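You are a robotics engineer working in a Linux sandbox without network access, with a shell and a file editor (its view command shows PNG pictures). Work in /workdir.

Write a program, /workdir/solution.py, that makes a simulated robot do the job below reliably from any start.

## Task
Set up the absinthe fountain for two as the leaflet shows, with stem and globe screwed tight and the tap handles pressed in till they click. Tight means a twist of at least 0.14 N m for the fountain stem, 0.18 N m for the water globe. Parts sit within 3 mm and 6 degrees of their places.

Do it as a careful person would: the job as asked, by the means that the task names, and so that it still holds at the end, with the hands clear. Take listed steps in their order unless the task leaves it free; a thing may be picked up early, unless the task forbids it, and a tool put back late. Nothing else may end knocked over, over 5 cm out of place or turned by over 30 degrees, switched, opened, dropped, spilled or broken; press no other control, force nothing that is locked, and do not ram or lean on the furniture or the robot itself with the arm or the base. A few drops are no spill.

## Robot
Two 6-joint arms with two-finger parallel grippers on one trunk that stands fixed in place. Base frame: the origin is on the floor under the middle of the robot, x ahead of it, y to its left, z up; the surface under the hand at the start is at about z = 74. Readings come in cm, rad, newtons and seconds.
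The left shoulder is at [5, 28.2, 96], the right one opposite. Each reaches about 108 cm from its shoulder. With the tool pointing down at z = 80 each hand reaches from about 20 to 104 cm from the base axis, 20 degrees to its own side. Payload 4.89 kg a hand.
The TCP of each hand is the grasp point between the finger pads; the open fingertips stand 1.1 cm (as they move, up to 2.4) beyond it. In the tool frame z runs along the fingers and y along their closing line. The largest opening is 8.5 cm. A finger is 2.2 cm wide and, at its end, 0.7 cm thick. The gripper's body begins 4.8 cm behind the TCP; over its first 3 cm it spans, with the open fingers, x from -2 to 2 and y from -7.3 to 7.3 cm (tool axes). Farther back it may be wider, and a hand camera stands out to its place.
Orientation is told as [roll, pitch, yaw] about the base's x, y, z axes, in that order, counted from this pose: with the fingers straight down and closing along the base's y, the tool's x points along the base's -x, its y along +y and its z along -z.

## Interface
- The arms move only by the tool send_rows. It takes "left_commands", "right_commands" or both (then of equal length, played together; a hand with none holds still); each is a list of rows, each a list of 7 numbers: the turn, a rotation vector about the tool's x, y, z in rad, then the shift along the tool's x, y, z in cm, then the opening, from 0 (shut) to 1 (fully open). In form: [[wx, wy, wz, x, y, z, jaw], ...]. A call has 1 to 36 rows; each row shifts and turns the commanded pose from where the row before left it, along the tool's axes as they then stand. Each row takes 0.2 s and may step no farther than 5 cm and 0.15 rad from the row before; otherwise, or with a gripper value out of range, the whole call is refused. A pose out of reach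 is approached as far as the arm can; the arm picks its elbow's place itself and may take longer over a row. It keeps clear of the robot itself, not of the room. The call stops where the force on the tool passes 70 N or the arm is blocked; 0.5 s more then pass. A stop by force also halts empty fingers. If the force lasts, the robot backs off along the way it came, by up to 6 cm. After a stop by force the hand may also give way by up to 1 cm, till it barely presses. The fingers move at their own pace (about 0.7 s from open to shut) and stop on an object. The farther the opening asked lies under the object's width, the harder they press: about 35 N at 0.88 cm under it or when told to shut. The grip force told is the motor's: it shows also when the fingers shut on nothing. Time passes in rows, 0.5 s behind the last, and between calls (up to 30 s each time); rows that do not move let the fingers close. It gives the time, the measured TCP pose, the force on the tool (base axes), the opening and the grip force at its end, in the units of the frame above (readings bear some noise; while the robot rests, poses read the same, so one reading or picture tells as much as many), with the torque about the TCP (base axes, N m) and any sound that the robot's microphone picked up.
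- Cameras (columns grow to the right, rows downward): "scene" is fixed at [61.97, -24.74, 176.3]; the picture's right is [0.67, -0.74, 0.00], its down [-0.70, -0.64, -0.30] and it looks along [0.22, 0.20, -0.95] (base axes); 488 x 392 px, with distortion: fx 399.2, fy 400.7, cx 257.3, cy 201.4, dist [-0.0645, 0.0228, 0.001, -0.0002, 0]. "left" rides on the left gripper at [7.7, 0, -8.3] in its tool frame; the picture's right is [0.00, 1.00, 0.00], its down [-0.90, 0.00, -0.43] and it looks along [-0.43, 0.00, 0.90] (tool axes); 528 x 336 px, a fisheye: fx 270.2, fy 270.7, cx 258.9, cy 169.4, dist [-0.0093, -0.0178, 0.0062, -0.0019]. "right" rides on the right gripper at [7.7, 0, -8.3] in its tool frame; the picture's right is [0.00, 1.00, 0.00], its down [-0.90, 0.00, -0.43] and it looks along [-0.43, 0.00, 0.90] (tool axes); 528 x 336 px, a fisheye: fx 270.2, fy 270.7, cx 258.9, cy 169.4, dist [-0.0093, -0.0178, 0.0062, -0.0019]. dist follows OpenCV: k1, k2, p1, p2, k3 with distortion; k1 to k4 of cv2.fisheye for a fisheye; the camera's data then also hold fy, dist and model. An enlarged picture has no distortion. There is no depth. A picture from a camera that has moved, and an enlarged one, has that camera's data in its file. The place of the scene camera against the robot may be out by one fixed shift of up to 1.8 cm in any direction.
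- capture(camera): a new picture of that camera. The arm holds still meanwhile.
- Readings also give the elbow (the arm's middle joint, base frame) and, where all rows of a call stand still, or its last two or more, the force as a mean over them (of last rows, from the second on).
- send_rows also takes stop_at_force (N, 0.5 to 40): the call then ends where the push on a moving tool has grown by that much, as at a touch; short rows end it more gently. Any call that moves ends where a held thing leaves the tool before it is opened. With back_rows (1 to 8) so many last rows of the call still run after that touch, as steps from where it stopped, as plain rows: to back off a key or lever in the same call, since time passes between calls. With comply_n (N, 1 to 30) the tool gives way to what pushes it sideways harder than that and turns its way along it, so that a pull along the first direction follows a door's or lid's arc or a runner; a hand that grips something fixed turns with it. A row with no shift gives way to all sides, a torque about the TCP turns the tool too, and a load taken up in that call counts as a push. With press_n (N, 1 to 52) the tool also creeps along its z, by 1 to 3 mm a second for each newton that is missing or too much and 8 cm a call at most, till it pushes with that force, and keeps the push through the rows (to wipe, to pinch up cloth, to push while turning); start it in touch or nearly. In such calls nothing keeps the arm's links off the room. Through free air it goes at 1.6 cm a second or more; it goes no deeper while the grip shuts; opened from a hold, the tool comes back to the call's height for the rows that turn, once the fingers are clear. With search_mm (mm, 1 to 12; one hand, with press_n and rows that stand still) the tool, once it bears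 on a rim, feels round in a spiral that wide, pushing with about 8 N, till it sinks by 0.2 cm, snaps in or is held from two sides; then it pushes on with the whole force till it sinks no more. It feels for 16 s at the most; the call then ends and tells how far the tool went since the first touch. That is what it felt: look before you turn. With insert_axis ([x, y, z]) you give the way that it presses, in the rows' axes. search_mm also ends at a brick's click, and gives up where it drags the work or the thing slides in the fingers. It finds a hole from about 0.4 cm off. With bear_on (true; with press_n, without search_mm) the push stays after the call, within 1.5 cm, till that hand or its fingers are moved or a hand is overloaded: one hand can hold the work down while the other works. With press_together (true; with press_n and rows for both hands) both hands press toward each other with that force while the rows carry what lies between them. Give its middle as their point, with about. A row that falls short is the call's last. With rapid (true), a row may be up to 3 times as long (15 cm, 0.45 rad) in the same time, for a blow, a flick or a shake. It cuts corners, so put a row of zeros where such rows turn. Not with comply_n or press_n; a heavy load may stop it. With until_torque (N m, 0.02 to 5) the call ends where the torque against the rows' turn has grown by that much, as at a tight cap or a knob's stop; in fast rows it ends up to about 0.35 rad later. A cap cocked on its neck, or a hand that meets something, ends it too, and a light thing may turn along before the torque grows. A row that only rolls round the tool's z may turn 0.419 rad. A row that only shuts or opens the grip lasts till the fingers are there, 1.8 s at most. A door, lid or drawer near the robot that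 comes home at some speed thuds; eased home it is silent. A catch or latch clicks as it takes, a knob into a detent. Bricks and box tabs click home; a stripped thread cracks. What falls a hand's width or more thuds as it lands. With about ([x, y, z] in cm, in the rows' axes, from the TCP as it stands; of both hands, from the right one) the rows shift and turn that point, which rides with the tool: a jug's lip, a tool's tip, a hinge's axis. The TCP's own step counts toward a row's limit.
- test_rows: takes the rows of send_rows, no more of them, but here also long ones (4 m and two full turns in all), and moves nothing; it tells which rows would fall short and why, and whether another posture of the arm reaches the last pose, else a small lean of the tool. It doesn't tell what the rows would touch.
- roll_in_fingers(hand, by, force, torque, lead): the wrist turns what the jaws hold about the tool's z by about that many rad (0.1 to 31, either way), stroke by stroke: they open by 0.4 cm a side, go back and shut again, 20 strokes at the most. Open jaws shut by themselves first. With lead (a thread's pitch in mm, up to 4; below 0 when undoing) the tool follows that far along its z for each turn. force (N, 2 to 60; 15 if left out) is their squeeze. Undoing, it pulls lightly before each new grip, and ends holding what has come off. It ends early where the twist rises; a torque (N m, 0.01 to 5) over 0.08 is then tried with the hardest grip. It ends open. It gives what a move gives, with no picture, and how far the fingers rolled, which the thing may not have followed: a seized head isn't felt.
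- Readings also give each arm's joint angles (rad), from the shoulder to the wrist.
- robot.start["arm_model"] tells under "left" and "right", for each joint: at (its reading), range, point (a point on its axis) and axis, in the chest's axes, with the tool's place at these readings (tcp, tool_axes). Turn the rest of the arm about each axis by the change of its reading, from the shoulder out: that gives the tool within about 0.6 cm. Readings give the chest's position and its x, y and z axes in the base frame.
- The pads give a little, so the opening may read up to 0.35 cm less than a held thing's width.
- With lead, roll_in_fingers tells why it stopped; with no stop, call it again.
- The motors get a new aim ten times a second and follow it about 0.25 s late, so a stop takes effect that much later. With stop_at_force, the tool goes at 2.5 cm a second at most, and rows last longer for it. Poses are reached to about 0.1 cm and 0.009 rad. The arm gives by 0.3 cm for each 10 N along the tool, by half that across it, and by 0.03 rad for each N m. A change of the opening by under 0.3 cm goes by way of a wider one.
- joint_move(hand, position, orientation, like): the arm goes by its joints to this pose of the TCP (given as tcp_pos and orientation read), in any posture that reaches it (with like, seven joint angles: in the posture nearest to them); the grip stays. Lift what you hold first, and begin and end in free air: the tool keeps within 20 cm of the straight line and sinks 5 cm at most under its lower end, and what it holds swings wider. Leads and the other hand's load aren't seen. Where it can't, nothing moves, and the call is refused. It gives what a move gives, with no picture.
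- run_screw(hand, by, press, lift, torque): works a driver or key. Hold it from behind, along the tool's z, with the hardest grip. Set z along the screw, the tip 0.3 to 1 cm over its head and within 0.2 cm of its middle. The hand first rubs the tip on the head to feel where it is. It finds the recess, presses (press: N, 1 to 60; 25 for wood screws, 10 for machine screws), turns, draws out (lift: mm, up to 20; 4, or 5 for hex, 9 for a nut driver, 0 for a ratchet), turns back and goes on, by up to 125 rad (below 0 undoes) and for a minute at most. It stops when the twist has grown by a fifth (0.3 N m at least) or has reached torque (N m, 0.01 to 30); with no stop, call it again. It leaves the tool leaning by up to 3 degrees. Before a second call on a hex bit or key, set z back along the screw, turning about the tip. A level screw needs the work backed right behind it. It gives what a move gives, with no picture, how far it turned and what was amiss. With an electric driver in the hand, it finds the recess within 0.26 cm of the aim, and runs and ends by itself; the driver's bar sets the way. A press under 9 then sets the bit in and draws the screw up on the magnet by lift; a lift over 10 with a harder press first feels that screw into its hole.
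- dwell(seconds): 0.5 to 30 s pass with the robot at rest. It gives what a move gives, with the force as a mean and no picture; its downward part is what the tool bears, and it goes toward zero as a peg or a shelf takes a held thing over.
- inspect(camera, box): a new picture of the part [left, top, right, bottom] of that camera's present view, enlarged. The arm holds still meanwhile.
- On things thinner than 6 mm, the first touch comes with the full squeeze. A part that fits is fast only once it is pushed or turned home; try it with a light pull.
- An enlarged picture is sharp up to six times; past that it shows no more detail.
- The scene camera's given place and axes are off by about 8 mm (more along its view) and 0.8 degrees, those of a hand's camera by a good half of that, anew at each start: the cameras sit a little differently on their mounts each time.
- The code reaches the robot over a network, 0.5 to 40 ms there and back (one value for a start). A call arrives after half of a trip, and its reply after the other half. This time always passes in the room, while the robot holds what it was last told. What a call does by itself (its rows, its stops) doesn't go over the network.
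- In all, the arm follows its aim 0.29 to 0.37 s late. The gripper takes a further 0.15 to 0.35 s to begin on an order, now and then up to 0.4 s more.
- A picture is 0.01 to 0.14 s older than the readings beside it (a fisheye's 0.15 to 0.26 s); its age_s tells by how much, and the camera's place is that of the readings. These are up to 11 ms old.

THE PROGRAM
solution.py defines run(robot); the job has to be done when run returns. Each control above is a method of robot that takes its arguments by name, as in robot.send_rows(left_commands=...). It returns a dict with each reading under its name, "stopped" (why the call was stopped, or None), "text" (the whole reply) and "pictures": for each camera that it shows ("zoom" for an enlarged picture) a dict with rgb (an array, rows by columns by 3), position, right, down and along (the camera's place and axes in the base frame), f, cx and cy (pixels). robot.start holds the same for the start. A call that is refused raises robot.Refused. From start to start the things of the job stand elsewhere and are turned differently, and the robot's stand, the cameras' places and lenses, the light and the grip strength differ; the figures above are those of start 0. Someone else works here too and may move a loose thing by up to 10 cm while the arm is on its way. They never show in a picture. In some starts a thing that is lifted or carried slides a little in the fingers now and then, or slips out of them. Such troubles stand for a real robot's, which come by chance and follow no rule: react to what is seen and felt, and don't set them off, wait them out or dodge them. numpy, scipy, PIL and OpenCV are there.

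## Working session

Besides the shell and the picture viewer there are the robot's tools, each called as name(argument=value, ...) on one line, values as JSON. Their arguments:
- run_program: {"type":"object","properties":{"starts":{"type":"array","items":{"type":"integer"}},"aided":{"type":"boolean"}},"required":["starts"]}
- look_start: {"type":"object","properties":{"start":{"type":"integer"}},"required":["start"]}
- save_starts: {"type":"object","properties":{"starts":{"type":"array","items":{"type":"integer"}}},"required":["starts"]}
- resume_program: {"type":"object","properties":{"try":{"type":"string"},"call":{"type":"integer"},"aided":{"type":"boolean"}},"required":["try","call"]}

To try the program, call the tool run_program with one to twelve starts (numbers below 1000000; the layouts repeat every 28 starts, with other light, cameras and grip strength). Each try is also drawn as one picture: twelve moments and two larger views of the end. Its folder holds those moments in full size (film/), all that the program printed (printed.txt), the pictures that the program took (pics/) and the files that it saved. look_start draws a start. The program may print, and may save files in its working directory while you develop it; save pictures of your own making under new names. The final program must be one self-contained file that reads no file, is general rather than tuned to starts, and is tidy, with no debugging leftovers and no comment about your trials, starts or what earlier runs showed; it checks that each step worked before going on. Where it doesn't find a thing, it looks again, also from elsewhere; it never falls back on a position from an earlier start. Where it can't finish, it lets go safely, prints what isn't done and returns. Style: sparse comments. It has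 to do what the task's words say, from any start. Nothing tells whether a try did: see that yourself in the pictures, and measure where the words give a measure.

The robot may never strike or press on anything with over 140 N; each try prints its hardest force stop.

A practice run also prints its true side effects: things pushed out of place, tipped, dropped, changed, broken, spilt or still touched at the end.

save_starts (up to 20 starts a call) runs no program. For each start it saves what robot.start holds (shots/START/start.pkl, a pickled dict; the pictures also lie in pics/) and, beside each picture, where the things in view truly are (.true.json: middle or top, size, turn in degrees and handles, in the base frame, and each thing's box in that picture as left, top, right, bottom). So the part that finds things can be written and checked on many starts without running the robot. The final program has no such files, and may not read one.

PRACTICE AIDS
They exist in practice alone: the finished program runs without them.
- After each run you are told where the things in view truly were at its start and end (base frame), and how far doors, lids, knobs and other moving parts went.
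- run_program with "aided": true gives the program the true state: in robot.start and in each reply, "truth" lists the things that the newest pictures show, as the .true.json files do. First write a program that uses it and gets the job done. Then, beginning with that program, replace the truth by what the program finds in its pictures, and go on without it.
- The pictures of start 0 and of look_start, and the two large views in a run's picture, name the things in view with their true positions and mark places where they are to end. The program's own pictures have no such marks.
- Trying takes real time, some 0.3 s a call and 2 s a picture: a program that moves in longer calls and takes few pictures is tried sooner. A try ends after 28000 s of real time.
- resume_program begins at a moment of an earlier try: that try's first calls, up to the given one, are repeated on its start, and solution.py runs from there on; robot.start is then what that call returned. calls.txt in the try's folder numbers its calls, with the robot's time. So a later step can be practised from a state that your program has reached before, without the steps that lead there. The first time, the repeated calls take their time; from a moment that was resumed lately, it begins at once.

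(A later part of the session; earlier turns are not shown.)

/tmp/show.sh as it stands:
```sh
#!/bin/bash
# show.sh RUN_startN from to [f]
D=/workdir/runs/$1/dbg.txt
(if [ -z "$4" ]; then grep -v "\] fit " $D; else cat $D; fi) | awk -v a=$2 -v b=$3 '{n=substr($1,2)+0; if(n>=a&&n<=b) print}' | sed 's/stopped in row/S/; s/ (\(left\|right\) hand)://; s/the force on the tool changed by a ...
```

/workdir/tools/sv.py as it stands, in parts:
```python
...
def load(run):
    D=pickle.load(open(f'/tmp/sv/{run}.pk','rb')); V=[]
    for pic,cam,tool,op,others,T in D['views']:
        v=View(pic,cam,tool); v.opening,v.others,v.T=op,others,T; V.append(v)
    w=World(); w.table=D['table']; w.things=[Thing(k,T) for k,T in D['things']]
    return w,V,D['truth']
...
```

```bash
cd /workdir; cat tools/track.py; /tmp/show.sh 012_start17 472 492 f | cut -c1-150; echo; /tmp/show.sh 012_start10 216 240 f | cut -c1-150
```

```text
"""track.py RUN KIND from to: truth against my estimate, picture by picture"""
exec(open('/workdir/tools/dev.py').read())
run,kind,a,b=sys.argv[1],sys.argv[2],int(sys.argv[3]),int(sys.argv[4])
with open(f'/workdir/runs/{run}/log.pk','rb') as f:
    for i in range(b+1):
        try: e=pickle.load(f)
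        except EOFError: break
        for u in e['truth']:
            if i>=a and KIND.get(u['name'])==kind:
                Ts=[T for k,T in e['things'] if k==kind]; T=min(Ts,key=lambda T:norm(apply(T,SHAPES[kind].middle)-u['centre'])) if Ts else np.eye(4)
                print(i,e['call'],e['tag'],e['cam'],u['centre'],'tilt',u['tilt'],'yaw',u['yaw'],'| mine',apply(T,SHAPES[kind].middle).round(1),f'{math.degrees(tilt_of(T)):.0f}')
[472 1012s] fit base [78 79] share 0.61 moved [0.06 -0.08 -0.0] 0.0deg err [0.04 -0.11 -0.07] yaw -1 tilt 0.1/0
[472 1012s] PLAN globe left pitch 94 hold 1 arc 0 False at [102.9 28.2 79.2] wall 1735 cpu 117
[473 1022s] . l 24 [94.54 31.78 83.12] F [-0.0 0.1 0.1] T [-0.04 0.0 -0.02] w 5.18 0.0 
[474 1022s] fit globe [80] share 0.51 moved [-0.49 0.15 0.14] 2.1deg err [-0.52 0.24 0.33] yaw 0 tilt 72.9/71
[475 1026s] . l 15 f4 [96.39 28.6 78.22] F [0.2 0.0 0.5] T [0.02 0.01 -0.02] w 5.18 0.1 
[476 1027s] . l 3 [96.39 28.58 77.91] F [-0.0 0.1 0.1] T [0.03 0.02 -0.02] w 5.18 0.1 
[477 1028s] . l 3 [96.29 28.57 77.86] F [0.0 -0.0 -0.1] T [0.01 0.0 -0.02] w 5.18 0.0 
[478 1030s] . l 1 [96.28 28.56 77.84] F [-0.2 -0.1 -0.3] T [0.01 -0.05 0.01] w 3.37 29.5 
[479 1032s] . l 9 f12 [96.25 28.61 80.3] F [0.1 0.2 -2.9] T [0.05 0.19 -0.01] w 3.29 29.7 
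[479 1032s] > set_down
[480 1040s] . l 36 [69.18 20.83 85.01] F [-0.3 0.8 -3.0] T [0.01 -0.22 0.0] w 3.29 29.7 
[481 1043s] . l 9 [74.13 13.29 80.02] F [0.1 0.2 -3.0] T [0.01 -0.2 -0.02] w 3.29 30.0 
[481 1043s] > watch
[482 1048s] . r 19 [62.63 5.64 87.1] F [0.1 0.3 -0.2] T [-0.02 0.03 -0.04] w 2.4 0.0 
[482 1048s] < watch True
[484 1048s] fit globe [81 82] share 0.07 moved [0.18 -0.15 -0.19] 0.2deg err [1.45 1.04 2.44] yaw 0 tilt 70.9/92
[484 1048s] fit globe [81 82] share 0.11 moved [0.01 0.35 0.28] 4.4deg err [1.78 1.3 2.67] yaw 0 tilt 67.3/92
[484 1048s] fit globe [81 82] share 0.06 moved [-0.15 -0.01 0.02] 0.6deg err [0.63 1.43 2.87] yaw 0 tilt 70.7/92
[484 1048s] fit globe [81 82] share 0.09 moved [-0.2 -0.04 -0.04] 2.0deg err [0.76 0.96 2.11] yaw 0 tilt 68.8/92
[484 1048s] fit globe [81 82] share 0.06 moved [0.04 -0.14 -0.02] 1.7deg err [1.63 1.25 3.07] yaw 0 tilt 71.1/92
[484 1048s] fit globe [81 82] share 0.10 moved [-0.04 0.04 -0.23] 1.3deg err [0.85 0.71 1.32] yaw 0 tilt 81.8/92
[484 1048s] fit globe [81 82] share 0.07 moved [0.18 -0.14 -0.34] 1.2deg err [2.06 1.49 3.29] yaw 0 tilt 60.3/92
[484 1048s] fit globe [81 82] share 0.11 moved [-0.14 0.09 -0.11] 2.9deg err [1.32 0.84 1.82] yaw 0 tilt 73.5/92
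[484 1048s] fit globe [81 82] share 0.04 moved [0.02 -0.09 0.1] 1.8deg err [1.11 1.54 3.42] yaw 0 tilt 68.9/92
[484 1048s] fit globe [81 82] share 0.07 moved [0.12 -0.02 -0.23] 3.2deg err [2.21 1.13 2.64] yaw 0 tilt 74.0/92
[484 1048s] fit globe [81 82] share 0.08 moved [0.32 -0.2 -0.38] 1.7deg err [0.78 1.04 2.0] yaw 0 tilt 72.4/92
[485 1050s] . l 5 f5 [74.08 13.3 80.0] F [-0.1 -0.2 -1.5] T [-0.01 -0.17 -0.02] w 3.29 29.4 S 3 
[485 1050s] TROUBLE globe the globe met something over its place
[485 1050s] > set_down
[486 1054s] . r 19 [41.25 -22.93 123.45] F [-0.3 -0.2 -0.0] T [0.0 -0.01 0.0] w 2.4 0.1 
[487 1062s] . l 36 [96.55 28.5 93.94] F [-0.6 -0.4 -3.4] T [0.02 0.24 0.0] w 3.29 29.7 
[488 1064s] . l 9 [96.37 28.32 80.79] F [-0.6 -2.0 3.2] T [-0.02 -0.25 -0.11] w 3.29 29.7 
[488 1064s] > watch
[489 1070s] . r 23 [95.11 0.92 93.63] F [0.3 0.2 0.0] T [-0.03 0.03 0.0] w 2.4 0.0 
[489 1070s] < watch True
[491 1070s] fit globe [83 84] share 0.14 moved [0.31 -0.6 -0.83] 6.4deg err [-0.42 0.99 1.9] yaw 0 tilt 77.4/95
[491 1070s] fit globe [83 84] share 0.08 moved [0.14 -0.05 -0.11] 1.1deg err [-1.16 1.52 2.4] yaw 0 tilt 73.1/95
[491 1070s] fit globe [83 84] share 0.09 moved [0.08 -0.16 -0.19] 2.8deg err [-0.1 1.44 2.76] yaw 0 tilt 74.3/95
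[491 1070s] fit globe [83 84] share 0.08 moved [0.05 -0.01 0.05] 0.5deg err [-0.49 1.3 2.29] yaw 0 tilt 72.4/95
[491 1070s] fit globe [83 84] share 0.09 moved [-0.19 0.12 0.31] 1.7deg err [-1.12 2.0 3.52] yaw 0 tilt 70.4/95
[491 1070s] fit globe [83 84] share 0.17 moved [0.24 -0.48 -0.61] 5.5deg err [-0.37 0.52 1.02] yaw 0 tilt 86.7/95
[491 1070s] fit globe [83 84] share 0.07 moved [0.19 -0.4 -0.8] 4.4deg err [-0.92 1.79 2.96] yaw 0 tilt 66.1/95
[491 1070s] fit globe [83 84] share 0.13 moved [0.19 0.0 0.15] 0.9deg err [-0.9 1.29 2.17] yaw 0 tilt 72.8/95
[491 1070s] fit globe [83 84] share 0.09 moved [-0.43 0.26 0.6] 5.1deg err [-0.81 2.16 4.03] yaw 0 tilt 67.2/95
[491 1070s] fit globe [83 84] share 0.08 moved [0.61 -0.53 -0.83] 5.9deg err [-0.89 1.34 2.16] yaw 0 tilt 77.2/95
[491 1070s] fit globe [83 84] share 0.11 moved [-0.32 -0.14 -0.4] 3.0deg err [-0.3 1.17 2.06] yaw 0 tilt 74.9/95
[492 1072s] . l 5 f5 [96.31 28.55 80.1] F [0.4 -0.3 -0.4] T [0.03 0.08 0.02] w 3.29 29.9 S 3 
[492 1072s] TROUBLE globe the globe met something over its place
[492 1072s] > set_down

[216 508s] fit base [59 60] share 0.66 moved [-0.01 0.11 0.0] 0.0deg err [-0.05 0.01 -0.07] yaw -0 tilt 0.1/0
[216 508s] PLAN globe left pitch 103 hold 1 arc 0 False at [105.8 30.3 79.3] wall 1118 cpu 116
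[217 529s] . l 24 [95.72 31.45 83.3] F [0.1 0.1 -0.1] T [0.01 0.04 0.02] w 5.23 0.0 
[218 529s] fit globe [61] share 0.48 moved [-0.39 0.06 -0.05] 1.2deg err [-0.52 0.02 0.25] yaw 0 tilt 72.5/71
[218 529s] fit globe [61] share 0.48 moved [-1.01 0.06 -0.04] 1.2deg err [-0.54 0.01 0.26] yaw 0 tilt 72.6/71
[218 529s] fit globe [61] share 0.46 moved [0.18 0.03 -0.05] 1.4deg err [-0.55 -0.02 0.25] yaw 0 tilt 72.6/71
[218 529s] fit globe [61] share 0.33 moved [-0.45 -0.09 -0.06] 4.2deg err [-0.57 0.47 0.24] yaw 0 tilt 72.4/71
[218 529s] fit globe [61] share 0.34 moved [-0.31 0.25 -0.08] 3.8deg err [-0.44 -0.39 0.23] yaw 0 tilt 72.3/71
[218 529s] fit globe [61] share 0.23 moved [-0.07 -0.07 -0.08] 5.9deg err [-0.2 -0.11 0.22] yaw 0 tilt 74.1/71
[218 529s] fit globe [61] share 0.25 moved [0.04 -0.01 -0.15] 1.7deg err [-0.09 -0.06 0.15] yaw 0 tilt 73.1/71
[218 529s] fit globe [61] share 0.28 moved [0.61 -0.36 -0.17] 3.8deg err [1.08 0.19 0.13] yaw 0 tilt 72.6/71
[218 529s] fit globe [61] share 0.36 moved [0.25 0.36 -0.05] 3.0deg err [-0.47 -0.29 0.25] yaw 0 tilt 72.3/71
[218 529s] fit globe [61] share 0.22 moved [-0.6 0.22 -0.05] 1.7deg err [-0.13 -0.42 0.25] yaw 0 tilt 72.6/71
[218 529s] fit globe [61] share 0.37 moved [0.15 -0.23 -0.08] 3.0deg err [-0.57 0.33 0.22] yaw 0 tilt 72.9/71
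[219 533s] . l 15 f4 [98.87 30.01 77.92] F [-0.1 -0.2 0.1] T [0.01 -0.02 -0.01] w 5.23 0.1 
[220 534s] . l 3 [98.89 30.15 77.59] F [-0.1 -0.2 -0.0] T [0.02 0.01 0.02] w 5.23 0.1 
[221 536s] . l 3 [99.01 30.16 77.49] F [-0.2 0.2 -0.0] T [0.0 -0.01 0.0] w 5.23 0.0 
[222 537s] . l 1 [99.0 30.13 77.46] F [-0.3 -0.1 -0.2] T [0.03 0.07 -0.01] w 3.21 30.4 
[223 539s] . l 9 f12 [99.05 30.11 79.92] F [0.0 0.0 -3.1] T [0.0 0.21 0.0] w 3.14 29.9 
[223 539s] > set_down
[224 546s] . l 30 [67.93 -8.06 79.87] F [-0.2 0.1 -3.3] T [-0.19 0.04 -0.04] w 3.15 29.3 
[224 546s] > watch
[225 549s] . r 13 [29.88 -11.62 98.91] F [-0.2 -0.1 -0.0] T [0.02 -0.04 -0.01] w 8.53 0.1 
[225 549s] < watch True
[227 549s] fit globe [62 63] share 0.21 moved [0.48 0.18 -0.71] 6.4deg err [-0.02 -0.53 0.08] yaw 0 tilt 76.7/76
[227 549s] fit globe [62 63] share 0.13 moved [0.23 0.46 -0.18] 4.4deg err [-0.2 -0.76 0.32] yaw 0 tilt 75.2/76
[227 549s] fit globe [62 63] share 0.19 moved [0.02 -0.09 -0.1] 1.9deg err [-0.55 -0.29 0.99] yaw 0 tilt 73.1/76
[227 549s] fit globe [62 63] share 0.22 moved [0.27 -0.05 -0.33] 6.9deg err [0.04 -0.47 0.02] yaw 0 tilt 77.2/76
[227 549s] fit globe [62 63] share 0.14 moved [-0.06 -0.02 0.04] 0.7deg err [-0.83 -1.02 1.27] yaw 0 tilt 71.3/76
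[227 549s] fit globe [62 63] share 0.23 moved [-0.14 0.11 0.17] 3.2deg err [-0.03 -0.39 -0.2] yaw 0 tilt 79.2/76
[227 549s] fit globe [62 63] share 0.15 moved [0.8 -0.02 -1.0] 11.8deg err [-0.32 -1.19 0.87] yaw 0 tilt 70.6/76
[227 549s] fit globe [62 63] share 0.13 moved [0.03 0.15 -0.0] 1.1deg err [-0.12 -0.78 0.04] yaw 0 tilt 70.5/76
[227 549s] fit globe [62 63] share 0.16 moved [-0.11 -0.04 -0.06] 1.1deg err [-0.95 -0.53 1.48] yaw 0 tilt 70.8/76
[227 549s] fit globe [62 63] share 0.11 moved [0.15 0.25 -0.11] 0.3deg err [-0.55 -1.27 0.83] yaw 0 tilt 71.5/76
[227 549s] fit globe [62 63] share 0.30 moved [0.37 -0.31 -0.62] 6.5deg err [0.08 -0.21 0.03] yaw 0 tilt 76.7/76
[228 553s] . l 10 f5 [67.92 -8.26 79.03] F [0.0 0.2 -3.3] T [-0.21 0.0 0.0] w 3.15 29.5 
[229 554s] . l 3 [67.87 -8.33 78.97] F [0.1 0.2 -3.3] T [-0.21 0.0 0.02] w 3.15 29.6 
[230 559s] . l 23 f2.5 [67.86 -8.41 77.22] F [0.0 0.5 -1.0] T [-0.08 -0.01 0.01] w 3.15 28.6 
[230 559s] > let_go
[231 560s] . l 1 [67.89 -8.4 77.25] F [0.4 0.5 2.6] T [0.1 0.02 -0.03] w 5.24 0.0 
[232 564s] . l 16 f2.5 [64.81 -12.46 81.92] F [-0.4 -0.3 0.2] T [-0.03 -0.01 -0.01] w 5.19 0.0 
[233 567s] . r 13 [41.03 -23.1 124.11] F [-0.3 -0.2 -0.2] T [0.0 0.02 0.02] w 8.53 0.1 
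[234 573s] . l 25 [40.92 23.48 123.96] F [0.2 -0.4 -0.1] T [-0.03 0.04 -0.01] w 5.19 0.1 
[234 573s] > check_base
[236 573s] fit base [64 65] share 0.66 moved [0.15 0.03 0.0] 0.0deg err [0.12 -0.06 -0.07] yaw -0 tilt 0.1/0
[236 573s] PLAN globe right pitch 38 hold 0 arc 135 True at [68.0 -1.7 79.0] wall 1189 cpu 119
[237 580s] . r 23 [65.51 9.14 86.87] F [0.2 -0.1 0.1] T [0.02 -0.04 0.01] w 8.53 0.0 
[238 580s] fit globe [66] share 0.46 moved [-0.11 0.38 0.14] 1.4deg err [-0.03 0.01 0.13] yaw 0 tilt 70.6/71
[238 580s] fit globe [66] share 0.34 moved [-0.33 0.36 -0.06] 2.0deg err [0.35 -0.02 -0.07] yaw 0 tilt 69.7/71
[238 580s] fit globe [66] share 0.44 moved [0.36 0.41 0.01] 1.7deg err [-0.15 0.04 0.01] yaw 0 tilt 69.6/71
[238 580s] fit globe [66] share 0.51 moved [-0.03 -0.22 -0.1] 1.1deg err [0.05 0.01 -0.1] yaw 0 tilt 72.4/71
[239 584s] . r 16 f4 [67.44 5.71 81.54] F [-0.2 -0.2 -0.3] T [0.02 0.04 0.03] w 8.53 0.0 
[240 585s] . r 3 [67.61 5.35 81.52] F [0.1 -0.2 -0.3] T [0.07 0.03 -0.01] w 8.53 0.0 
```

```bash
cd /workdir; for s in 4 6 11; do echo == $s; /tmp/show.sh 012_start$s 0 2000 | grep "PLAN globe\|TROUBLE [gb]\|CHECK [gb][la][or]" | cut -c1-130; done; /tmp/show.sh 012_start10 385 445 | grep -v "twist_on$" | cut -c1-130
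```

```text
== 4
[203 508s] < CHECK bar seen True done True miss [-0.0 0.0 0.0] [0.0 0.0 0.1]
[491 1058s] PLAN globe right pitch 46 hold 0 arc 135 True at [104.8 -29.8 80.8] wall 1787 cpu 115
[493 1064s] TROUBLE globe the globe is no longer where it was seen
[509 1110s] TROUBLE globe no grip takes the globe to its place
[511 1110s] TROUBLE globe no grip takes the globe to its place
== 6
[175 458s] < CHECK bar seen True done True miss [0.0 0.0 0.0] [-0.0 0.0 -1.0]
[431 962s] PLAN globe left pitch 54 hold 0 arc 90 True at [93.1 42.0 80.8] wall 1680 cpu 105
[607 1352s] < CHECK bar seen True done False miss [0.06 0.07 0.05] [-0.8 0.7 -12.0]
[609 1362s] TROUBLE bar no hand can get at the bar
[615 1372s] < CHECK bar seen True done False miss [0.11 0.09 0.05] [0.2 0.7 -8.2]
[617 1382s] TROUBLE bar no hand can get at the bar
[623 1391s] < CHECK bar seen True done False miss [0.08 0.09 0.09] [0.3 0.4 -8.1]
[625 1402s] TROUBLE bar no hand can get at the bar
[631 1412s] < CHECK globe seen True done True miss [0.0 0.0 0.0] [0.0 -0.0 -0.0]
== 11
[139 375s] < CHECK bar seen True done True miss [0.0 -0.0 0.0] [-0.0 -0.0 0.7]
[430 914s] PLAN globe left pitch 46 hold 0 arc 135 True at [106.6 19.9 82.0] wall 1625 cpu 113
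[552 1200s] < CHECK bar seen True done True miss [0.0 0.0 0.0] [0.0 0.0 -0.3]
[561 1216s] < CHECK globe seen True done False miss [-0.14 0.16 0.24] [-1.4 0.4 -0.0]
[563 1225s] PLAN globe left pitch 38 hold 0 arc 135 False at [78.7 11.1 102.2] wall 2095 cpu 120
[589 1273s] < CHECK bar seen True done True miss [0.0 0.0 0.0] [0.0 0.0 -0.6]
[598 1291s] < CHECK globe seen True done False miss [0.1 -0.3 0.26] [-1.3 0.0 -0.0]
[600 1299s] PLAN globe left pitch 38 hold 0 arc 135 False at [79.0 10.6 102.2] wall 2184 cpu 124
[626 1347s] < CHECK bar seen True done True miss [0.0 0.0 0.0] [-0.0 0.0 -0.5]
[635 1364s] < CHECK globe seen True done True miss [0.0 0.0 0.0] [0.0 -0.0 -0.0]
[385 874s] . r 1 [82.95 -3.12 109.76] F [2.8 -0.8 2.3] T [0.0 -0.07 0.0] w 5.7 27.8 
[386 880s] . r 28 t0.11 [82.73 -2.56 109.73] F [4.1 -4.8 3.2] T [0.16 -0.16 -0.01] w 5.7 27.4 
[387 883s] . r 1 [82.76 -2.62 109.73] F [1.6 0.4 0.1] T [0.01 0.0 0.0] w 8.54 0.1 
[388 888s] . r 21 [82.77 -3.08 109.59] F [-0.2 0.0 -0.3] T [0.02 0.01 -0.01] w 8.54 0.1 
[389 889s] . r 1 [82.89 -3.13 109.8] F [2.8 -0.5 2.4] T [-0.02 -0.07 0.0] w 5.66 28.0 
[390 895s] . r 28 t0.11 [82.64 -2.54 109.77] F [4.2 -5.0 3.0] T [0.2 -0.17 0.06] w 5.66 27.6 
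[391 897s] . r 1 [82.75 -2.62 109.77] F [1.0 0.2 -0.0] T [0.01 -0.02 -0.01] w 8.48 0.0 
[392 902s] . r 21 [82.63 -2.9 109.54] F [-0.1 -0.1 0.1] T [-0.02 -0.02 0.0] w 8.48 0.0 
[393 904s] . r 1 [82.83 -3.0 109.71] F [3.1 -0.3 2.8] T [0.1 -0.01 0.02] w 5.65 33.8 
[394 911s] . r 28 t0.11 [82.37 -2.48 109.6] F [2.8 -3.1 0.7] T [-0.02 0.0 0.02] w 5.65 33.1 
[395 913s] . r 1 [82.38 -2.5 109.6] F [0.2 -0.2 0.1] T [0.01 0.01 0.03] w 8.51 0.1 
[396 917s] . r 21 [82.46 -2.9 109.61] F [-0.1 -0.2 -0.1] T [-0.01 -0.04 -0.02] w 8.51 0.1 
[397 919s] . r 1 [82.48 -2.91 109.62] F [0.4 -0.2 0.3] T [0.02 0.02 0.01] w 5.75 30.2 
[398 926s] . r 28 t0.11 [82.36 -2.39 109.61] F [1.8 -5.4 1.0] T [-0.32 0.11 0.0] w 5.75 30.1 
[399 928s] . r 1 [82.36 -2.41 109.61] F [0.1 -0.3 0.3] T [0.02 -0.01 0.0] w 8.51 0.1 
[400 933s] . r 21 [82.5 -2.89 109.63] F [0.1 -0.2 -0.0] T [0.0 0.02 -0.01] w 8.51 0.1 
[401 934s] . r 1 [82.5 -2.89 109.64] F [0.3 -0.0 -0.0] T [0.01 -0.05 0.0] w 5.79 31.7 
[402 942s] . r 28 t0.11 [82.28 -2.39 109.61] F [2.8 -6.5 2.5] T [-0.42 0.21 0.0] w 5.79 31.3 
[403 944s] . r 1 [82.34 -2.45 109.6] F [0.3 0.0 0.2] T [0.0 0.01 0.01] w 8.49 0.0 
[404 948s] . r 21 [82.34 -2.85 109.65] F [-0.2 0.1 -0.2] T [-0.03 0.0 0.0] w 8.49 0.2 
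[405 950s] . r 1 [82.42 -2.87 109.68] F [2.3 -0.4 0.9] T [-0.04 0.05 0.01] w 5.75 29.8 
[406 956s] . r 28 t0.11 [82.21 -2.51 109.67] F [3.5 -1.3 1.5] T [-0.02 0.04 -0.13] w 5.75 29.8 S 23 the torque grew by the amount 
[406 956s] > tighten
[407 957s] . r 3 [82.24 -2.5 109.67] F [2.6 -1.6 2.2] T [-0.01 0.02 0.16] w 5.75 29.8 
[408 958s] . r 2 [82.24 -2.5 109.67] F [2.6 -1.4 3.0] T [0.01 0.02 0.12] w 5.75 29.0 
[409 959s] . r 2 [82.24 -2.5 109.67] F [2.6 -1.8 2.8] T [0.03 -0.02 0.12] w 5.75 29.3 
[410 960s] . r 2 [82.24 -2.5 109.67] F [2.7 -1.8 2.8] T [0.05 0.03 0.15] w 5.75 29.7 
[410 960s] < twist_on 0.138
[411 961s] . r 3 [82.3 -2.47 109.66] F [-0.5 -3.0 1.8] T [-0.02 0.1 0.16] w 5.75 29.8 
[412 962s] . r 2 [82.3 -2.47 109.66] F [-0.6 -2.6 2.1] T [-0.03 0.03 0.14] w 5.75 30.1 
[413 963s] . r 2 [82.3 -2.47 109.66] F [-0.9 -3.1 1.6] T [-0.01 0.05 0.1] w 5.75 29.3 
[414 964s] . r 2 [82.3 -2.47 109.66] F [-0.8 -2.7 2.0] T [-0.05 0.03 0.11] w 5.75 29.5 
[414 964s] < twist_on 0.155
[415 965s] . r 3 [82.31 -2.46 109.66] F [-1.6 -3.3 4.1] T [-0.01 0.08 0.18] w 5.75 30.0 
[416 966s] . r 2 [82.31 -2.46 109.66] F [-1.9 -3.5 4.0] T [0.0 0.07 0.13] w 5.75 29.5 
[417 967s] . r 2 [82.32 -2.46 109.66] F [-1.9 -3.4 4.0] T [0.0 0.07 0.16] w 5.75 29.4 
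[418 968s] . r 2 [82.32 -2.46 109.66] F [-1.9 -3.2 4.4] T [-0.01 0.05 0.1] w 5.75 29.8 
[418 968s] < twist_on 0.181
[419 969s] . r 3 [82.29 -2.45 109.65] F [0.2 -2.0 6.4] T [-0.04 0.04 0.19] w 5.75 30.0 
[420 970s] . r 2 [82.29 -2.45 109.65] F [0.4 -1.7 6.4] T [0.04 0.04 0.16] w 5.75 29.6 
[421 971s] . r 2 [82.29 -2.45 109.65] F [-0.1 -1.6 6.1] T [-0.03 0.06 0.17] w 5.75 29.2 
[422 972s] . r 2 [82.29 -2.45 109.65] F [0.1 -2.0 6.2] T [-0.03 0.03 0.13] w 5.75 29.6 
[422 972s] < twist_on 0.175
[423 973s] . r 3 [82.29 -2.46 109.65] F [0.7 -1.0 5.3] T [-0.03 0.04 0.25] w 5.75 29.7 
[424 974s] . r 2 [82.28 -2.46 109.65] F [0.7 -0.7 5.5] T [-0.05 0.08 0.22] w 5.75 29.7 
[425 975s] . r 2 [82.28 -2.46 109.65] F [0.6 -0.6 5.5] T [-0.03 0.05 0.19] w 5.75 29.7 
[426 976s] . r 2 [82.28 -2.46 109.65] F [0.4 -0.9 5.7] T [0.01 0.03 0.18] w 5.75 29.4 
[426 976s] < twist_on 0.202
[427 977s] . r 3 [82.3 -2.44 109.65] F [-0.0 -2.1 6.4] T [-0.03 0.09 0.24] w 5.75 30.1 
[428 978s] . r 2 [82.3 -2.44 109.65] F [0.1 -1.4 6.7] T [-0.04 0.06 0.22] w 5.75 29.4 
[429 979s] . r 2 [82.29 -2.44 109.65] F [0.0 -1.0 6.5] T [-0.05 0.06 0.17] w 5.75 29.5 
[430 980s] . r 2 [82.29 -2.44 109.65] F [-0.2 -1.2 6.5] T [-0.03 0.03 0.13] w 5.75 29.8 
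[430 980s] < twist_on 0.188
[431 981s] . r 3 [82.29 -2.44 109.65] F [-0.2 -0.9 5.5] T [-0.01 0.1 0.26] w 5.75 29.6 
[432 982s] . r 2 [82.29 -2.44 109.65] F [0.5 -0.6 5.2] T [0.04 0.09 0.21] w 5.75 29.1 
[433 983s] . r 2 [82.29 -2.44 109.65] F [0.4 -0.1 5.8] T [0.01 0.01 0.24] w 5.75 29.1 
[434 984s] . r 2 [82.29 -2.44 109.65] F [0.5 -0.2 5.9] T [0.02 0.06 0.17] w 5.75 29.0 
[434 984s] < twist_on 0.208
[435 986s] . r 3 [82.34 -2.39 109.64] F [-2.6 -3.0 6.2] T [0.0 0.1 0.3] w 5.75 29.4 
[436 986s] . r 2 [82.34 -2.39 109.64] F [-2.8 -3.0 6.1] T [-0.03 0.05 0.26] w 5.75 29.7 
[437 987s] . r 2 [82.34 -2.39 109.64] F [-2.6 -3.3 6.0] T [0.01 0.07 0.25] w 5.75 30.0 
[438 988s] . r 2 [82.34 -2.39 109.65] F [-2.6 -3.3 6.4] T [0.0 0.06 0.19] w 5.75 29.3 
[438 988s] < twist_on 0.288
[438 988s] < tighten 1.0
[438 988s] > let_go
[439 990s] . r 1 [82.32 -2.4 109.64] F [0.0 -0.2 0.4] T [0.0 -0.02 0.01] w 8.53 0.1 
[440 994s] . r 16 f2.5 [78.87 0.5 114.58] F [-0.3 0.1 -0.0] T [0.02 0.03 0.01] w 8.53 0.0 
[441 998s] . r 18 [41.25 -23.7 124.0] F [-0.0 0.2 -0.0] T [0.03 -0.03 0.01] w 8.53 0.0 
[441 998s] > check_base
[443 998s] > look_again
[444 1003s] . r 17 [79.38 -13.28 104.4] F [0.3 0.1 -0.3] T [0.01 0.05 0.0] w 8.53 0.1 
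[444 1003s] > watch
[445 1007s] . l 18 [79.49 8.45 101.05] F [-0.1 -0.0 0.2] T [0.01 -0.01 -0.01] w 5.19 0.0 
[445 1007s] < watch True
[445 1007s] > check
```

```bash
cd /workdir; cat > /tmp/t3.py <<'EOF'
import pickle,sys
run,a,b=sys.argv[1],int(sys.argv[2]),int(sys.argv[3]); last=None
with open(f'/workdir/runs/{run}/log.pk','rb') as f:
    while True:
        try: e=pickle.load(f)
        except EOFError: break
        if a<=e['call']<=b:
            s=' | '.join(f"{u['name'].split()[1]} {u['centre']} y{u['yaw']} t{u['tilt']}" for n in ('fountain base','fountain stem','tap crossbar','water globe') for u in e['truth'] if u['name']==n)
            if s!=last: print(e['call'],e['tag'],s)
            last=s
print([u for u in e['truth'] if u['name']=='water globe'])
EOF
for x in "012_start10 330 450" "012_start6 430 610" "012_start11 430 640"; do echo $x; python /tmp/t3.py $x; done; ls runs/012_start11; tail -30 runs/012_start11/printed.txt
```

```text
012_start10 330 450
337 check_base base [83.5, -2.8, 76.6] y-92.0 t0 | stem [83.5, -2.8, 87.2] y38.0 t0 | crossbar [83.5, -2.9, 94.1] y-92.0 t0 | globe [67.2, -1.5, 79.0] y-115.0 t71
348 measure_load base [83.5, -2.8, 76.6] y-92.0 t0 | stem [83.5, -2.8, 87.2] y38.0 t0 | crossbar [83.5, -2.9, 94.1] y-92.0 t0 | globe [83.9, -2.9, 104.3] y-70.0 t6
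353 measure_load base [83.5, -2.8, 76.6] y-92.0 t0 | stem [83.5, -2.8, 87.2] y38.0 t0 | crossbar [83.5, -2.9, 94.1] y-92.0 t0 | globe [83.6, -3.2, 103.4] y-70.0 t1
442 check_base base [82.5, -2.6, 76.6] y-96.0 t0 | stem [82.5, -2.6, 87.2] y26.0 t0 | crossbar [82.4, -2.6, 94.1] y-104.0 t0 | globe [82.5, -2.6, 102.0] y148.0 t0
[{'name': 'water globe', 'centre': [82.5, -2.6, 102.0], 'size': [10.2, 10.0, 13.5], 'yaw': 148.0, 'tilt': 0, 'foot_top_z': [95.2, 108.7]}]
012_start6 430 610
430 check_base base [95.4, 4.6, 76.6] y75.0 t0 | stem [95.4, 4.6, 87.2] y20.0 t0 | crossbar [95.4, 4.7, 94.1] y-106.0 t0 | globe [93.0, 41.7, 80.7] y178.0 t0
440 measure_load base [95.4, 4.6, 76.6] y75.0 t0 | stem [95.4, 4.6, 87.2] y20.0 t0 | crossbar [95.4, 4.7, 94.1] y-106.0 t0 | globe [95.4, 4.7, 104.5] y-170.0 t1
444 measure_load base [95.4, 4.6, 76.6] y75.0 t0 | stem [95.4, 4.6, 87.2] y20.0 t0 | crossbar [95.4, 4.7, 94.1] y-106.0 t0 | globe [95.4, 4.9, 103.5] y-170.0 t2
452 measure_load base [95.4, 4.6, 76.6] y75.0 t0 | stem [95.4, 4.6, 87.2] y20.0 t0 | crossbar [95.4, 4.7, 94.1] y-106.0 t0 | globe [95.2, 5.0, 103.4] y-170.0 t2
602 check_base base [95.7, 4.4, 76.6] y73.0 t0 | stem [95.7, 4.4, 87.2] y12.0 t0 | crossbar [95.7, 4.4, 94.1] y-115.0 t0 | globe [95.7, 4.4, 102.0] y162.0 t0
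[{'name': 'water globe', 'centre': [95.7, 4.4, 102.0], 'size': [10.2, 10.0, 13.5], 'yaw': 162.0, 'tilt': 0, 'foot_top_z': [95.2, 108.7]}]
012_start11 430 640
430 check_base base [78.7, 10.7, 76.6] y-135.0 t0 | stem [78.7, 10.7, 87.2] y-64.0 t0 | crossbar [78.8, 10.7, 94.1] y-132.0 t0 | globe [106.3, 19.8, 81.9] y-142.0 t0
440 measure_load base [78.7, 10.7, 76.6] y-135.0 t0 | stem [78.7, 10.7, 87.2] y-64.0 t0 | crossbar [78.8, 10.7, 94.1] y-132.0 t0 | globe [78.7, 10.5, 104.5] y-90.0 t1
445 measure_load base [78.7, 10.7, 76.6] y-135.0 t0 | stem [78.7, 10.7, 87.2] y-64.0 t0 | crossbar [78.8, 10.7, 94.1] y-132.0 t0 | globe [78.6, 10.5, 103.6] y-90.0 t1
547 check_base base [78.9, 10.9, 76.6] y-136.0 t0 | stem [78.9, 10.9, 87.2] y-68.0 t0 | crossbar [78.9, 10.9, 94.1] y-136.0 t0 | globe [78.9, 10.9, 102.0] y112.0 t0
584 check_base base [78.9, 10.9, 76.6] y-136.0 t0 | stem [78.9, 10.9, 87.2] y-68.0 t0 | crossbar [78.9, 10.9, 94.1] y-136.0 t0 | globe [78.9, 10.9, 102.0] y108.0 t0
621 check_base base [78.9, 10.9, 76.6] y-136.0 t0 | stem [78.9, 10.9, 87.2] y-68.0 t0 | crossbar [78.9, 10.9, 94.1] y-136.0 t0 | globe [78.9, 10.9, 102.0] y105.0 t0
[{'name': 'water globe', 'centre': [78.9, 10.9, 102.0], 'size': [10.2, 10.0, 13.5], 'yaw': 105.0, 'tilt': 0, 'foot_top_z': [95.2, 108.7]}]
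calls.txt
dbg.txt
film
film.png
log.pk
pics
printed.txt
solution.py
At the handle: the handle did not click
At the handle: the handle did not click
At the handle: the handle did not click
dropped ['handle']
At the handle: the handle did not click
At the handle: the handle did not click
At the handle: the handle did not click
dropped ['handle']
time cap; undone ['sugar', 'sugar']
The fountain is set up.
```

```bash
cd /workdir; for s in 0 4 6 11 17; do echo == $s; /tmp/show.sh 012_start$s 0 2000 | grep "heard\|PLAN handle\|> press\|< bed" | sed 's/ T \[[^]]*\]//; s/hold 0.*//' | cut -c1-125 | head -24; done; cat /tmp/sv_all.txt | cut -c1-90
```

```text
== 0
[56 146s] < bed 0.633
[155 402s] < bed 2.352
[164 420s] < bed -0.005
[172 434s] PLAN handle right pitch 22 
[192 477s] < bed -0.189
[192 477s] > press
[193 479s] . r 4 [84.05 -9.3 98.25] F [0.4 0.2 2.9] w 0.57 33.4 heard: snap
[231 549s] PLAN handle right pitch 12 
[238 565s] > press
[277 637s] PLAN handle right pitch 38 
[284 654s] > press
[317 706s] PLAN handle left pitch 22 
[332 743s] . l 27 f3 [84.65 5.11 98.57] F [0.1 0.4 3.5] w 0.6 33.1 S 27 .. heard: snap stopped in row 27 (left hand): 
[332 743s] < bed 0.045
[332 743s] > press
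[371 815s] PLAN handle left pitch 30 flip 
[379 834s] > press
[418 907s] PLAN handle right pitch 38 
[425 924s] > press
[481 1022s] < bed 1.359
[488 1029s] < bed 1.348
[494 1037s] < bed 1.338
[499 1043s] < bed 1.319
[505 1051s] < bed 1.338
== 4
[92 234s] < bed 0.61
[191 486s] < bed 2.394
[199 503s] < bed 0.074
[207 516s] PLAN handle left pitch 38 
[222 548s] < bed -0.143
[222 548s] > press
[240 576s] . l 4 [88.35 -8.13 97.86] F [-1.7 -0.2 25.3] w 0.61 36.7 heard: snap
[261 623s] PLAN handle right pitch 12 
[268 640s] > press
[307 716s] PLAN handle right pitch 38 
[315 734s] > press
[348 790s] PLAN handle left pitch 22 
[366 827s] . l 14 f3 [75.36 -8.19 98.2] F [2.8 -1.2 -0.2] w 0.6 36.3 S 14 .. heard: snap stopped in row 14 (left hand): 
[366 827s] < bed -0.211
[366 827s] > press
[405 898s] PLAN handle right pitch 12 
[412 916s] > press
[451 987s] PLAN handle right pitch 38 
[458 1004s] > press
[529 1159s] < bed 0.062
[556 1214s] < bed 0.02
[584 1270s] < bed 0.169
[609 1320s] < bed 0.014
[638 1380s] < bed 0.084
== 6
[78 192s] < bed 0.629
[171 453s] < bed 0.155
[179 468s] PLAN handle left pitch 38 hold 1 arc 0 True at [63.8 17.4 75.9] wall 1024 cpu 91
[198 506s] < bed -0.056
[198 506s] > press
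[201 511s] . l 4 [96.39 10.94 98.29] F [0.2 1.2 3.7] w 2.61 30.4 heard: snap
[237 582s] PLAN handle left pitch 38 hold 1 arc 0 False at [97.3 10.6 95.3] wall 1172 cpu 93
[245 602s] > press
[286 678s] PLAN handle left pitch 38 hold 1 arc 0 True at [65.5 43.7 75.9] wall 1293 cpu 97
[303 716s] . l 27 f3 [92.85 -1.46 98.58] F [0.2 0.5 2.4] w 2.6 30.6 S 27 .. heard: snap stopped in row 27 (left hand): 
[303 716s] < bed -0.046
[303 716s] > press
[342 792s] PLAN handle right pitch 46 flip 
[350 811s] > press
[389 887s] PLAN handle right pitch 38 
[398 907s] > press
[450 1000s] < bed 1.139
[461 1013s] < bed 1.172
[467 1022s] < bed 1.142
[476 1035s] < bed 0.55
[653 1466s] < bed 0.577
[680 1520s] < bed 0.023
[710 1579s] < bed 0.005
[738 1634s] < bed 0.07
== 11
[56 143s] < bed 0.492
[135 369s] < bed 0.011
[143 383s] PLAN handle left pitch 22 
[163 422s] < bed 0.023
[163 422s] > press
[190 462s] . l 1 [82.59 14.49 98.2] F [0.3 0.2 1.1] w 2.37 0.1 heard: snap
[201 492s] PLAN handle left pitch 30 flip 
[208 509s] > press
[247 580s] PLAN handle right pitch 38 
[254 596s] > press
[287 650s] PLAN handle left pitch 22 
[307 697s] < bed -0.029
[307 697s] > press
[327 726s] . l 4 [74.94 6.39 97.79] F [-1.5 0.4 41.4] w 0.61 37.7 heard: snap
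[343 762s] PLAN handle right pitch 12 
[350 778s] > press
[389 845s] PLAN handle right pitch 38 
[397 862s] > press
[453 958s] < bed 0.555
[656 1413s] < bed 0.548
[683 1464s] < bed 0.007
[706 1512s] < bed -0.002
[730 1561s] < bed -0.058
[759 1618s] < bed 0.081
== 17
[77 210s] < bed 0.645
[171 456s] < bed 0.111
[179 471s] PLAN handle left pitch 22 
[198 509s] < bed -0.197
[198 509s] > press
[200 512s] . l 4 [84.27 9.69 98.19] F [-0.5 2.2 4.8] w 0.59 28.6 heard: snap
[237 579s] PLAN handle left pitch 30 flip 
[244 596s] > press
[283 668s] PLAN handle right pitch 38 
[289 682s] . r 5 t0.12 [84.17 8.09 98.47] F [-0.0 0.1 0.2] w 0.58 28.3 heard: pop
[290 686s] > press
[293 690s] . r 4 [84.23 8.2 98.22] F [0.3 0.5 3.0] w 0.58 28.7 heard: snap
[323 738s] PLAN handle left pitch 30 
[347 785s] . l 27 f3 [83.61 -3.29 98.49] F [-0.7 1.4 3.3] w 0.6 28.2 S 27 .. heard: snap stopped in row 27 (left hand): 
[347 785s] < bed 0.092
[347 785s] > press
[386 856s] PLAN handle right pitch 12 
[393 872s] . l 14 [67.09 5.59 105.14] F [0.1 -0.2 -0.1] w 2.4 0.0 heard: pop
[393 872s] > press
[396 877s] . r 4 [83.24 -4.27 98.37] F [-0.5 -1.1 4.0] w 0.6 28.7 heard: snap
[432 943s] PLAN handle right pitch 38 
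[439 959s] > press
009_start0 57s BAD [('stem', [73.0, 21.0, 83.0]), ('spoon', [104.0, -25.0, 75.0]), ('globe
009_start8 23s ok   board:0.58/0.83/0.92,0.58/0.79/0.92,0.08/0.15/0.46x(1s) dryin:0.58/0.7
010_start1 34s BAD [('base', [86.0, 22.0, 77.0]), ('board', [61.0, -11.0, 75.0]), ('basket
```

```bash
cd /workdir; pgrep -af sv.py; /tmp/show.sh 012_start11 155 194 f | sed 's/ w 0.6.*\( heard\)/\1/' | cut -c1-140; /tmp/show.sh 012_start4 216 242 f | cut -c1-140
```

```text
5362 timeout 900 python tools/sv.py -v
[155 410s] . l 3 [82.58 14.56 100.78] F [-0.7 0.2 -0.2] T [0.05 -0.02 -0.01] w 0.6 37.3 
[156 411s] . l 3 [82.62 14.45 100.77] F [0.2 -0.2 -0.4] T [0.01 -0.04 -0.03] w 0.6 37.6 
[157 413s] . l 3 [82.59 14.57 100.76] F [0.5 -0.0 0.0] T [0.01 0.03 0.01] w 0.6 37.5 
[158 414s] . l 3 [82.68 14.53 100.78] F [0.1 -0.4 -0.1] T [-0.01 0.01 -0.01] w 0.6 37.7 
[158 414s] > measure_load
[160 414s] fit handle [44 45] share 0.46 moved [0.01 0.02 -0.01] 0.8deg err [0.09 0.11 -0.01] yaw 1 tilt 0.7/1
[160 414s] fit handle [44 45] share 0.27 moved [0.13 0.08 0.21] 3.4deg err [-0.19 -0.21 -0.02] yaw 1 tilt 3.1/1
[160 414s] fit handle [44 45] share 0.37 moved [-0.39 -0.36 -0.21] 2.2deg err [0.08 0.11 0.03] yaw 1 tilt 2.0/1
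[160 414s] fit handle [44 45] share 0.44 moved [-0.15 -0.14 0.53] 0.9deg err [0.1 0.12 -0.02] yaw 1 tilt 0.7/1
[160 414s] fit handle [44 45] share 0.33 moved [0.04 0.06 -0.33] 1.4deg err [-0.05 -0.02 0.23] yaw 2 tilt 1.2/1
[160 414s] fit handle [44 45] share 0.25 moved [0.17 0.16 0.13] 4.4deg err [-0.2 -0.19 0.01] yaw 1 tilt 15.6/1
[160 414s] fit handle [44 45] share 0.25 moved [-0.29 -0.15 0.16] 11.2deg err [0.21 0.35 0.41] yaw 1 tilt 22.9/1
[160 414s] fit handle [44 45] share 0.11 moved [0.07 0.04 0.08] 3.4deg err [-0.08 -0.09 -0.71] yaw 1 tilt 3.7/1
[160 414s] fit handle [44 45] share 0.14 moved [-0.04 -0.02 0.48] 4.3deg err [0.27 0.28 1.27] yaw 1 tilt 4.6/1
[160 414s] fit handle [44 45] share 0.29 moved [0.27 0.26 0.03] 1.3deg err [-0.22 -0.2 0.35] yaw 1 tilt 1.6/1
[160 414s] fit handle [44 45] share 0.28 moved [-0.41 -0.39 0.17] 2.5deg err [0.23 0.25 -0.14] yaw 1 tilt 2.3/1
[160 414s] fit bar [44 45] share 0.70 moved [-0.0 0.02 0.01] 0.0deg err [-0.04 -0.12 0.02] yaw 0 tilt 0.0/0
[161 416s] . l 3 f5 [82.69 14.48 100.54] F [0.1 0.1 -0.5] T [0.01 0.0 -0.01] w 0.6 37.4 
[162 417s] . l 3 [82.59 14.46 100.55] F [-0.3 -0.2 -0.3] T [-0.01 -0.01 0.01] w 0.6 37.1 
[162 417s] > bed
[163 422s] . l 28 f3 [82.48 14.48 98.6] F [1.3 1.3 1.7] T [0.02 -0.06 -0.02] w 0.6 37.6 S 25 
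[163 422s] < bed 0.023
[163 422s] > press
[164 424s] . l 4 [82.55 14.46 98.44] F [1.6 1.6 1.6] T [0.03 -0.04 0.01] w 0.6 37.7 
[165 425s] . l 4 [82.55 14.51 98.36] F [1.2 1.2 1.9] T [0.02 0.01 0.0] w 0.6 37.4 
[166 427s] . l 4 [82.55 14.52 98.31] F [0.9 0.9 3.6] T [-0.01 -0.03 0.0] w 0.6 37.5 
[167 428s] . l 4 [82.57 14.51 98.29] F [1.0 1.1 5.8] T [-0.03 0.03 0.0] w 0.6 37.5 
[168 430s] . l 4 [82.57 14.55 98.25] F [-0.4 -1.0 7.3] T [-0.11 0.07 -0.01] w 0.6 37.4 
[169 431s] . l 4 [82.61 14.51 98.21] F [-0.8 -0.4 7.8] T [-0.11 0.1 -0.03] w 0.6 37.7 
[170 433s] . l 4 [82.6 14.54 98.19] F [-0.8 -1.4 10.8] T [-0.11 0.07 0.0] w 0.6 37.4 
[171 434s] . l 4 [82.63 14.5 98.18] F [-1.6 0.2 12.6] T [-0.08 0.12 0.01] w 0.6 37.4 
[172 436s] . l 4 [82.63 14.5 98.17] F [-1.1 -0.9 14.5] T [-0.13 0.15 0.03] w 0.6 37.4 
[173 437s] . l 4 [82.63 14.5 98.17] F [-1.2 -1.2 16.5] T [-0.15 0.11 0.01] w 0.6 37.3 
[174 438s] . l 4 [82.63 14.5 98.16] F [-1.3 -0.8 18.1] T [-0.14 0.14 0.04] w 0.6 37.4 
[175 440s] . l 4 [82.64 14.48 98.16] F [-1.9 -0.7 21.0] T [-0.1 0.13 0.01] w 0.6 37.1 
[176 441s] . l 4 [82.65 14.49 98.15] F [-1.2 -1.8 22.5] T [-0.17 0.15 0.04] w 0.6 37.2 
[177 443s] . l 4 [82.66 14.46 98.15] F [-2.0 -0.6 24.1] T [-0.13 0.12 0.0] w 0.6 37.2 
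[178 444s] . l 4 [82.65 14.47 98.15] F [-1.6 -1.7 25.8] T [-0.15 0.16 -0.01] w 0.6 37.5 
[179 446s] . l 4 [82.64 14.48 98.14] F [-2.2 -1.5 27.6] T [-0.19 0.13 0.0] w 0.6 38.1 
[180 447s] . l 4 [82.68 14.44 98.14] F [-2.4 -0.1 30.9] T [-0.1 0.16 0.03] w 0.6 37.1 
[181 449s] . l 4 [82.66 14.45 98.13] F [-0.4 -0.6 32.5] T [-0.15 0.13 0.02] w 0.6 37.2 
[182 450s] . l 4 [82.67 14.45 98.13] F [-2.0 -1.6 33.9] T [-0.1 0.12 0.0] w 0.6 37.4 
[183 452s] . l 4 [82.68 14.45 98.12] F [-2.0 -1.1 35.7] T [-0.11 0.13 0.02] w 0.6 37.5 
[184 453s] . l 4 [82.67 14.46 98.1] F [-0.7 -0.4 37.6] T [-0.04 0.03 0.02] w 0.6 37.2 
[185 454s] . l 4 [82.67 14.48 98.07] F [-1.4 -0.8 39.2] T [-0.02 0.11 -0.02] w 0.6 38.3 
[186 456s] . l 4 [82.66 14.5 98.04] F [0.1 0.5 42.2] T [-0.03 0.0 -0.03] w 0.6 37.4 
[187 457s] . l 3 [82.62 14.56 98.07] F [2.7 0.7 26.5] T [0.05 -0.11 0.0] w 0.6 37.5 
[188 458s] . l 3 [82.58 14.6 98.12] F [4.1 2.5 18.0] T [0.08 -0.13 -0.01] w 0.6 37.9 
[189 460s] . l 3 [82.63 14.55 98.15] F [2.1 3.7 11.2] T [0.1 -0.12 0.0] w 0.6 37.2 
[189 460s] TROUBLE handle the handle did not click
[189 460s] > let_go
[190 462s] . l 1 [82.59 14.49 98.2] F [0.3 0.2 1.1] T [-0.01 0.04 -0.03] w 2.37 0.1 heard: snap
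[191 466s] . l 16 f2.5 [80.51 12.45 103.91] F [-0.2 0.0 0.2] T [0.01 -0.01 0.04] w 2.37 0.0 
[192 470s] . l 18 [40.91 23.54 123.93] F [-0.4 -0.0 -0.1] T [-0.01 0.01 -0.01] w 2.37 0.2 
[193 474s] . r 18 [41.02 -23.54 123.75] F [-0.2 -0.3 -0.1] T [-0.01 -0.02 -0.01] w 8.52 0.1 
[193 474s] > check_base
[217 539s] fit handle [54 55] share 0.50 moved [0.08 -0.02 0.04] 1.4deg err [0.04 -0.08 -0.04] yaw 1 tilt 1.1/0
[217 539s] fit bar [54 55] share 0.58 moved [-0.09 -0.02 -0.01] 0.2deg err [-0.06 -0.09 0.04] yaw -0 tilt 0.2/0
[218 541s] . l 4 f5 [88.2 -8.06 100.58] F [0.0 0.0 -0.6] T [-0.01 -0.01 0.01] w 0.61 37.1 
[218 541s] > measure_load
[220 541s] fit handle [56 57] share 0.52 moved [0.01 -0.0 -0.02] 0.9deg err [0.06 0.03 -0.02] yaw 1 tilt 0.8/1
[220 541s] fit bar [56 57] share 0.61 moved [0.02 0.04 0.0] 0.0deg err [-0.04 -0.05 0.04] yaw -0 tilt 0.2/0
[221 543s] . l 3 f5 [88.19 -8.07 100.37] F [-0.0 0.0 -0.4] T [-0.01 0.02 0.04] w 0.61 36.5 
[221 543s] > bed
[222 548s] . l 28 f3 [88.18 -8.07 98.25] F [0.5 0.1 1.3] T [0.02 -0.01 0.02] w 0.61 36.6 S 27 
[222 548s] < bed -0.143
[222 548s] > press
[223 550s] . l 4 [88.19 -8.08 98.21] F [1.0 0.3 1.5] T [-0.01 -0.02 -0.02] w 0.61 36.0 
[224 552s] . l 4 [88.24 -8.1 98.13] F [-1.4 0.2 2.8] T [0.02 0.11 0.01] w 0.61 36.2 
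[225 553s] . l 4 [88.23 -8.08 98.1] F [-1.4 -0.2 3.8] T [-0.02 0.1 -0.02] w 0.61 36.2 
[226 554s] . l 4 [88.22 -8.07 98.05] F [-1.0 -0.1 5.4] T [0.01 0.13 0.03] w 0.61 36.5 
[227 556s] . l 4 [88.22 -8.05 98.02] F [-1.3 -0.1 6.4] T [0.01 0.11 -0.05] w 0.61 36.4 
[228 558s] . l 4 [88.23 -8.09 98.01] F [-2.4 0.6 8.3] T [0.01 0.18 0.0] w 0.61 36.4 
[229 559s] . l 4 [88.21 -8.07 98.0] F [-0.8 -0.2 9.8] T [0.0 0.14 0.02] w 0.61 36.6 
[230 560s] . l 4 [88.24 -8.1 98.0] F [-1.9 0.7 10.9] T [0.02 0.16 0.01] w 0.61 36.2 
[231 562s] . l 4 [88.25 -8.07 98.0] F [-2.6 -0.5 11.7] T [0.01 0.17 0.01] w 0.61 36.8 
[232 564s] . l 4 [88.23 -8.06 98.0] F [-0.5 -0.0 13.2] T [-0.02 0.09 0.0] w 0.61 36.3 
[233 565s] . l 4 [88.24 -8.11 97.99] F [-2.1 0.6 14.2] T [0.07 0.15 0.06] w 0.61 36.2 
[234 566s] . l 4 [88.24 -8.08 97.98] F [-2.3 -0.6 15.8] T [-0.03 0.14 0.0] w 0.61 36.3 
[235 568s] . l 4 [88.23 -8.13 97.98] F [-2.0 0.3 17.1] T [0.03 0.17 0.02] w 0.61 36.3 
[236 570s] . l 4 [88.23 -8.1 97.98] F [-1.9 -1.0 18.7] T [-0.01 0.13 -0.01] w 0.61 36.6 
[237 571s] . l 4 [88.23 -8.07 97.97] F [-1.3 -1.2 20.5] T [0.0 0.15 -0.01] w 0.61 36.7 
[238 572s] . l 4 [88.26 -8.1 97.95] F [-2.8 0.2 21.6] T [0.01 0.13 0.01] w 0.61 36.1 
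[239 574s] . l 4 [88.24 -8.1 97.94] F [0.2 -0.6 23.5] T [0.03 0.07 -0.02] w 0.61 36.9 
[240 576s] . l 4 [88.35 -8.13 97.86] F [-1.7 -0.2 25.3] T [0.02 0.15 -0.01] w 0.61 36.7 heard: snap
[241 577s] . l 4 [88.39 -8.13 97.8] F [1.8 -0.8 25.5] T [0.05 0.0 0.0] w 0.61 36.5 
[242 579s] . l 4 [88.42 -8.13 97.77] F [1.6 -0.8 26.8] T [0.06 -0.02 0.02] w 0.61 36.7 
```

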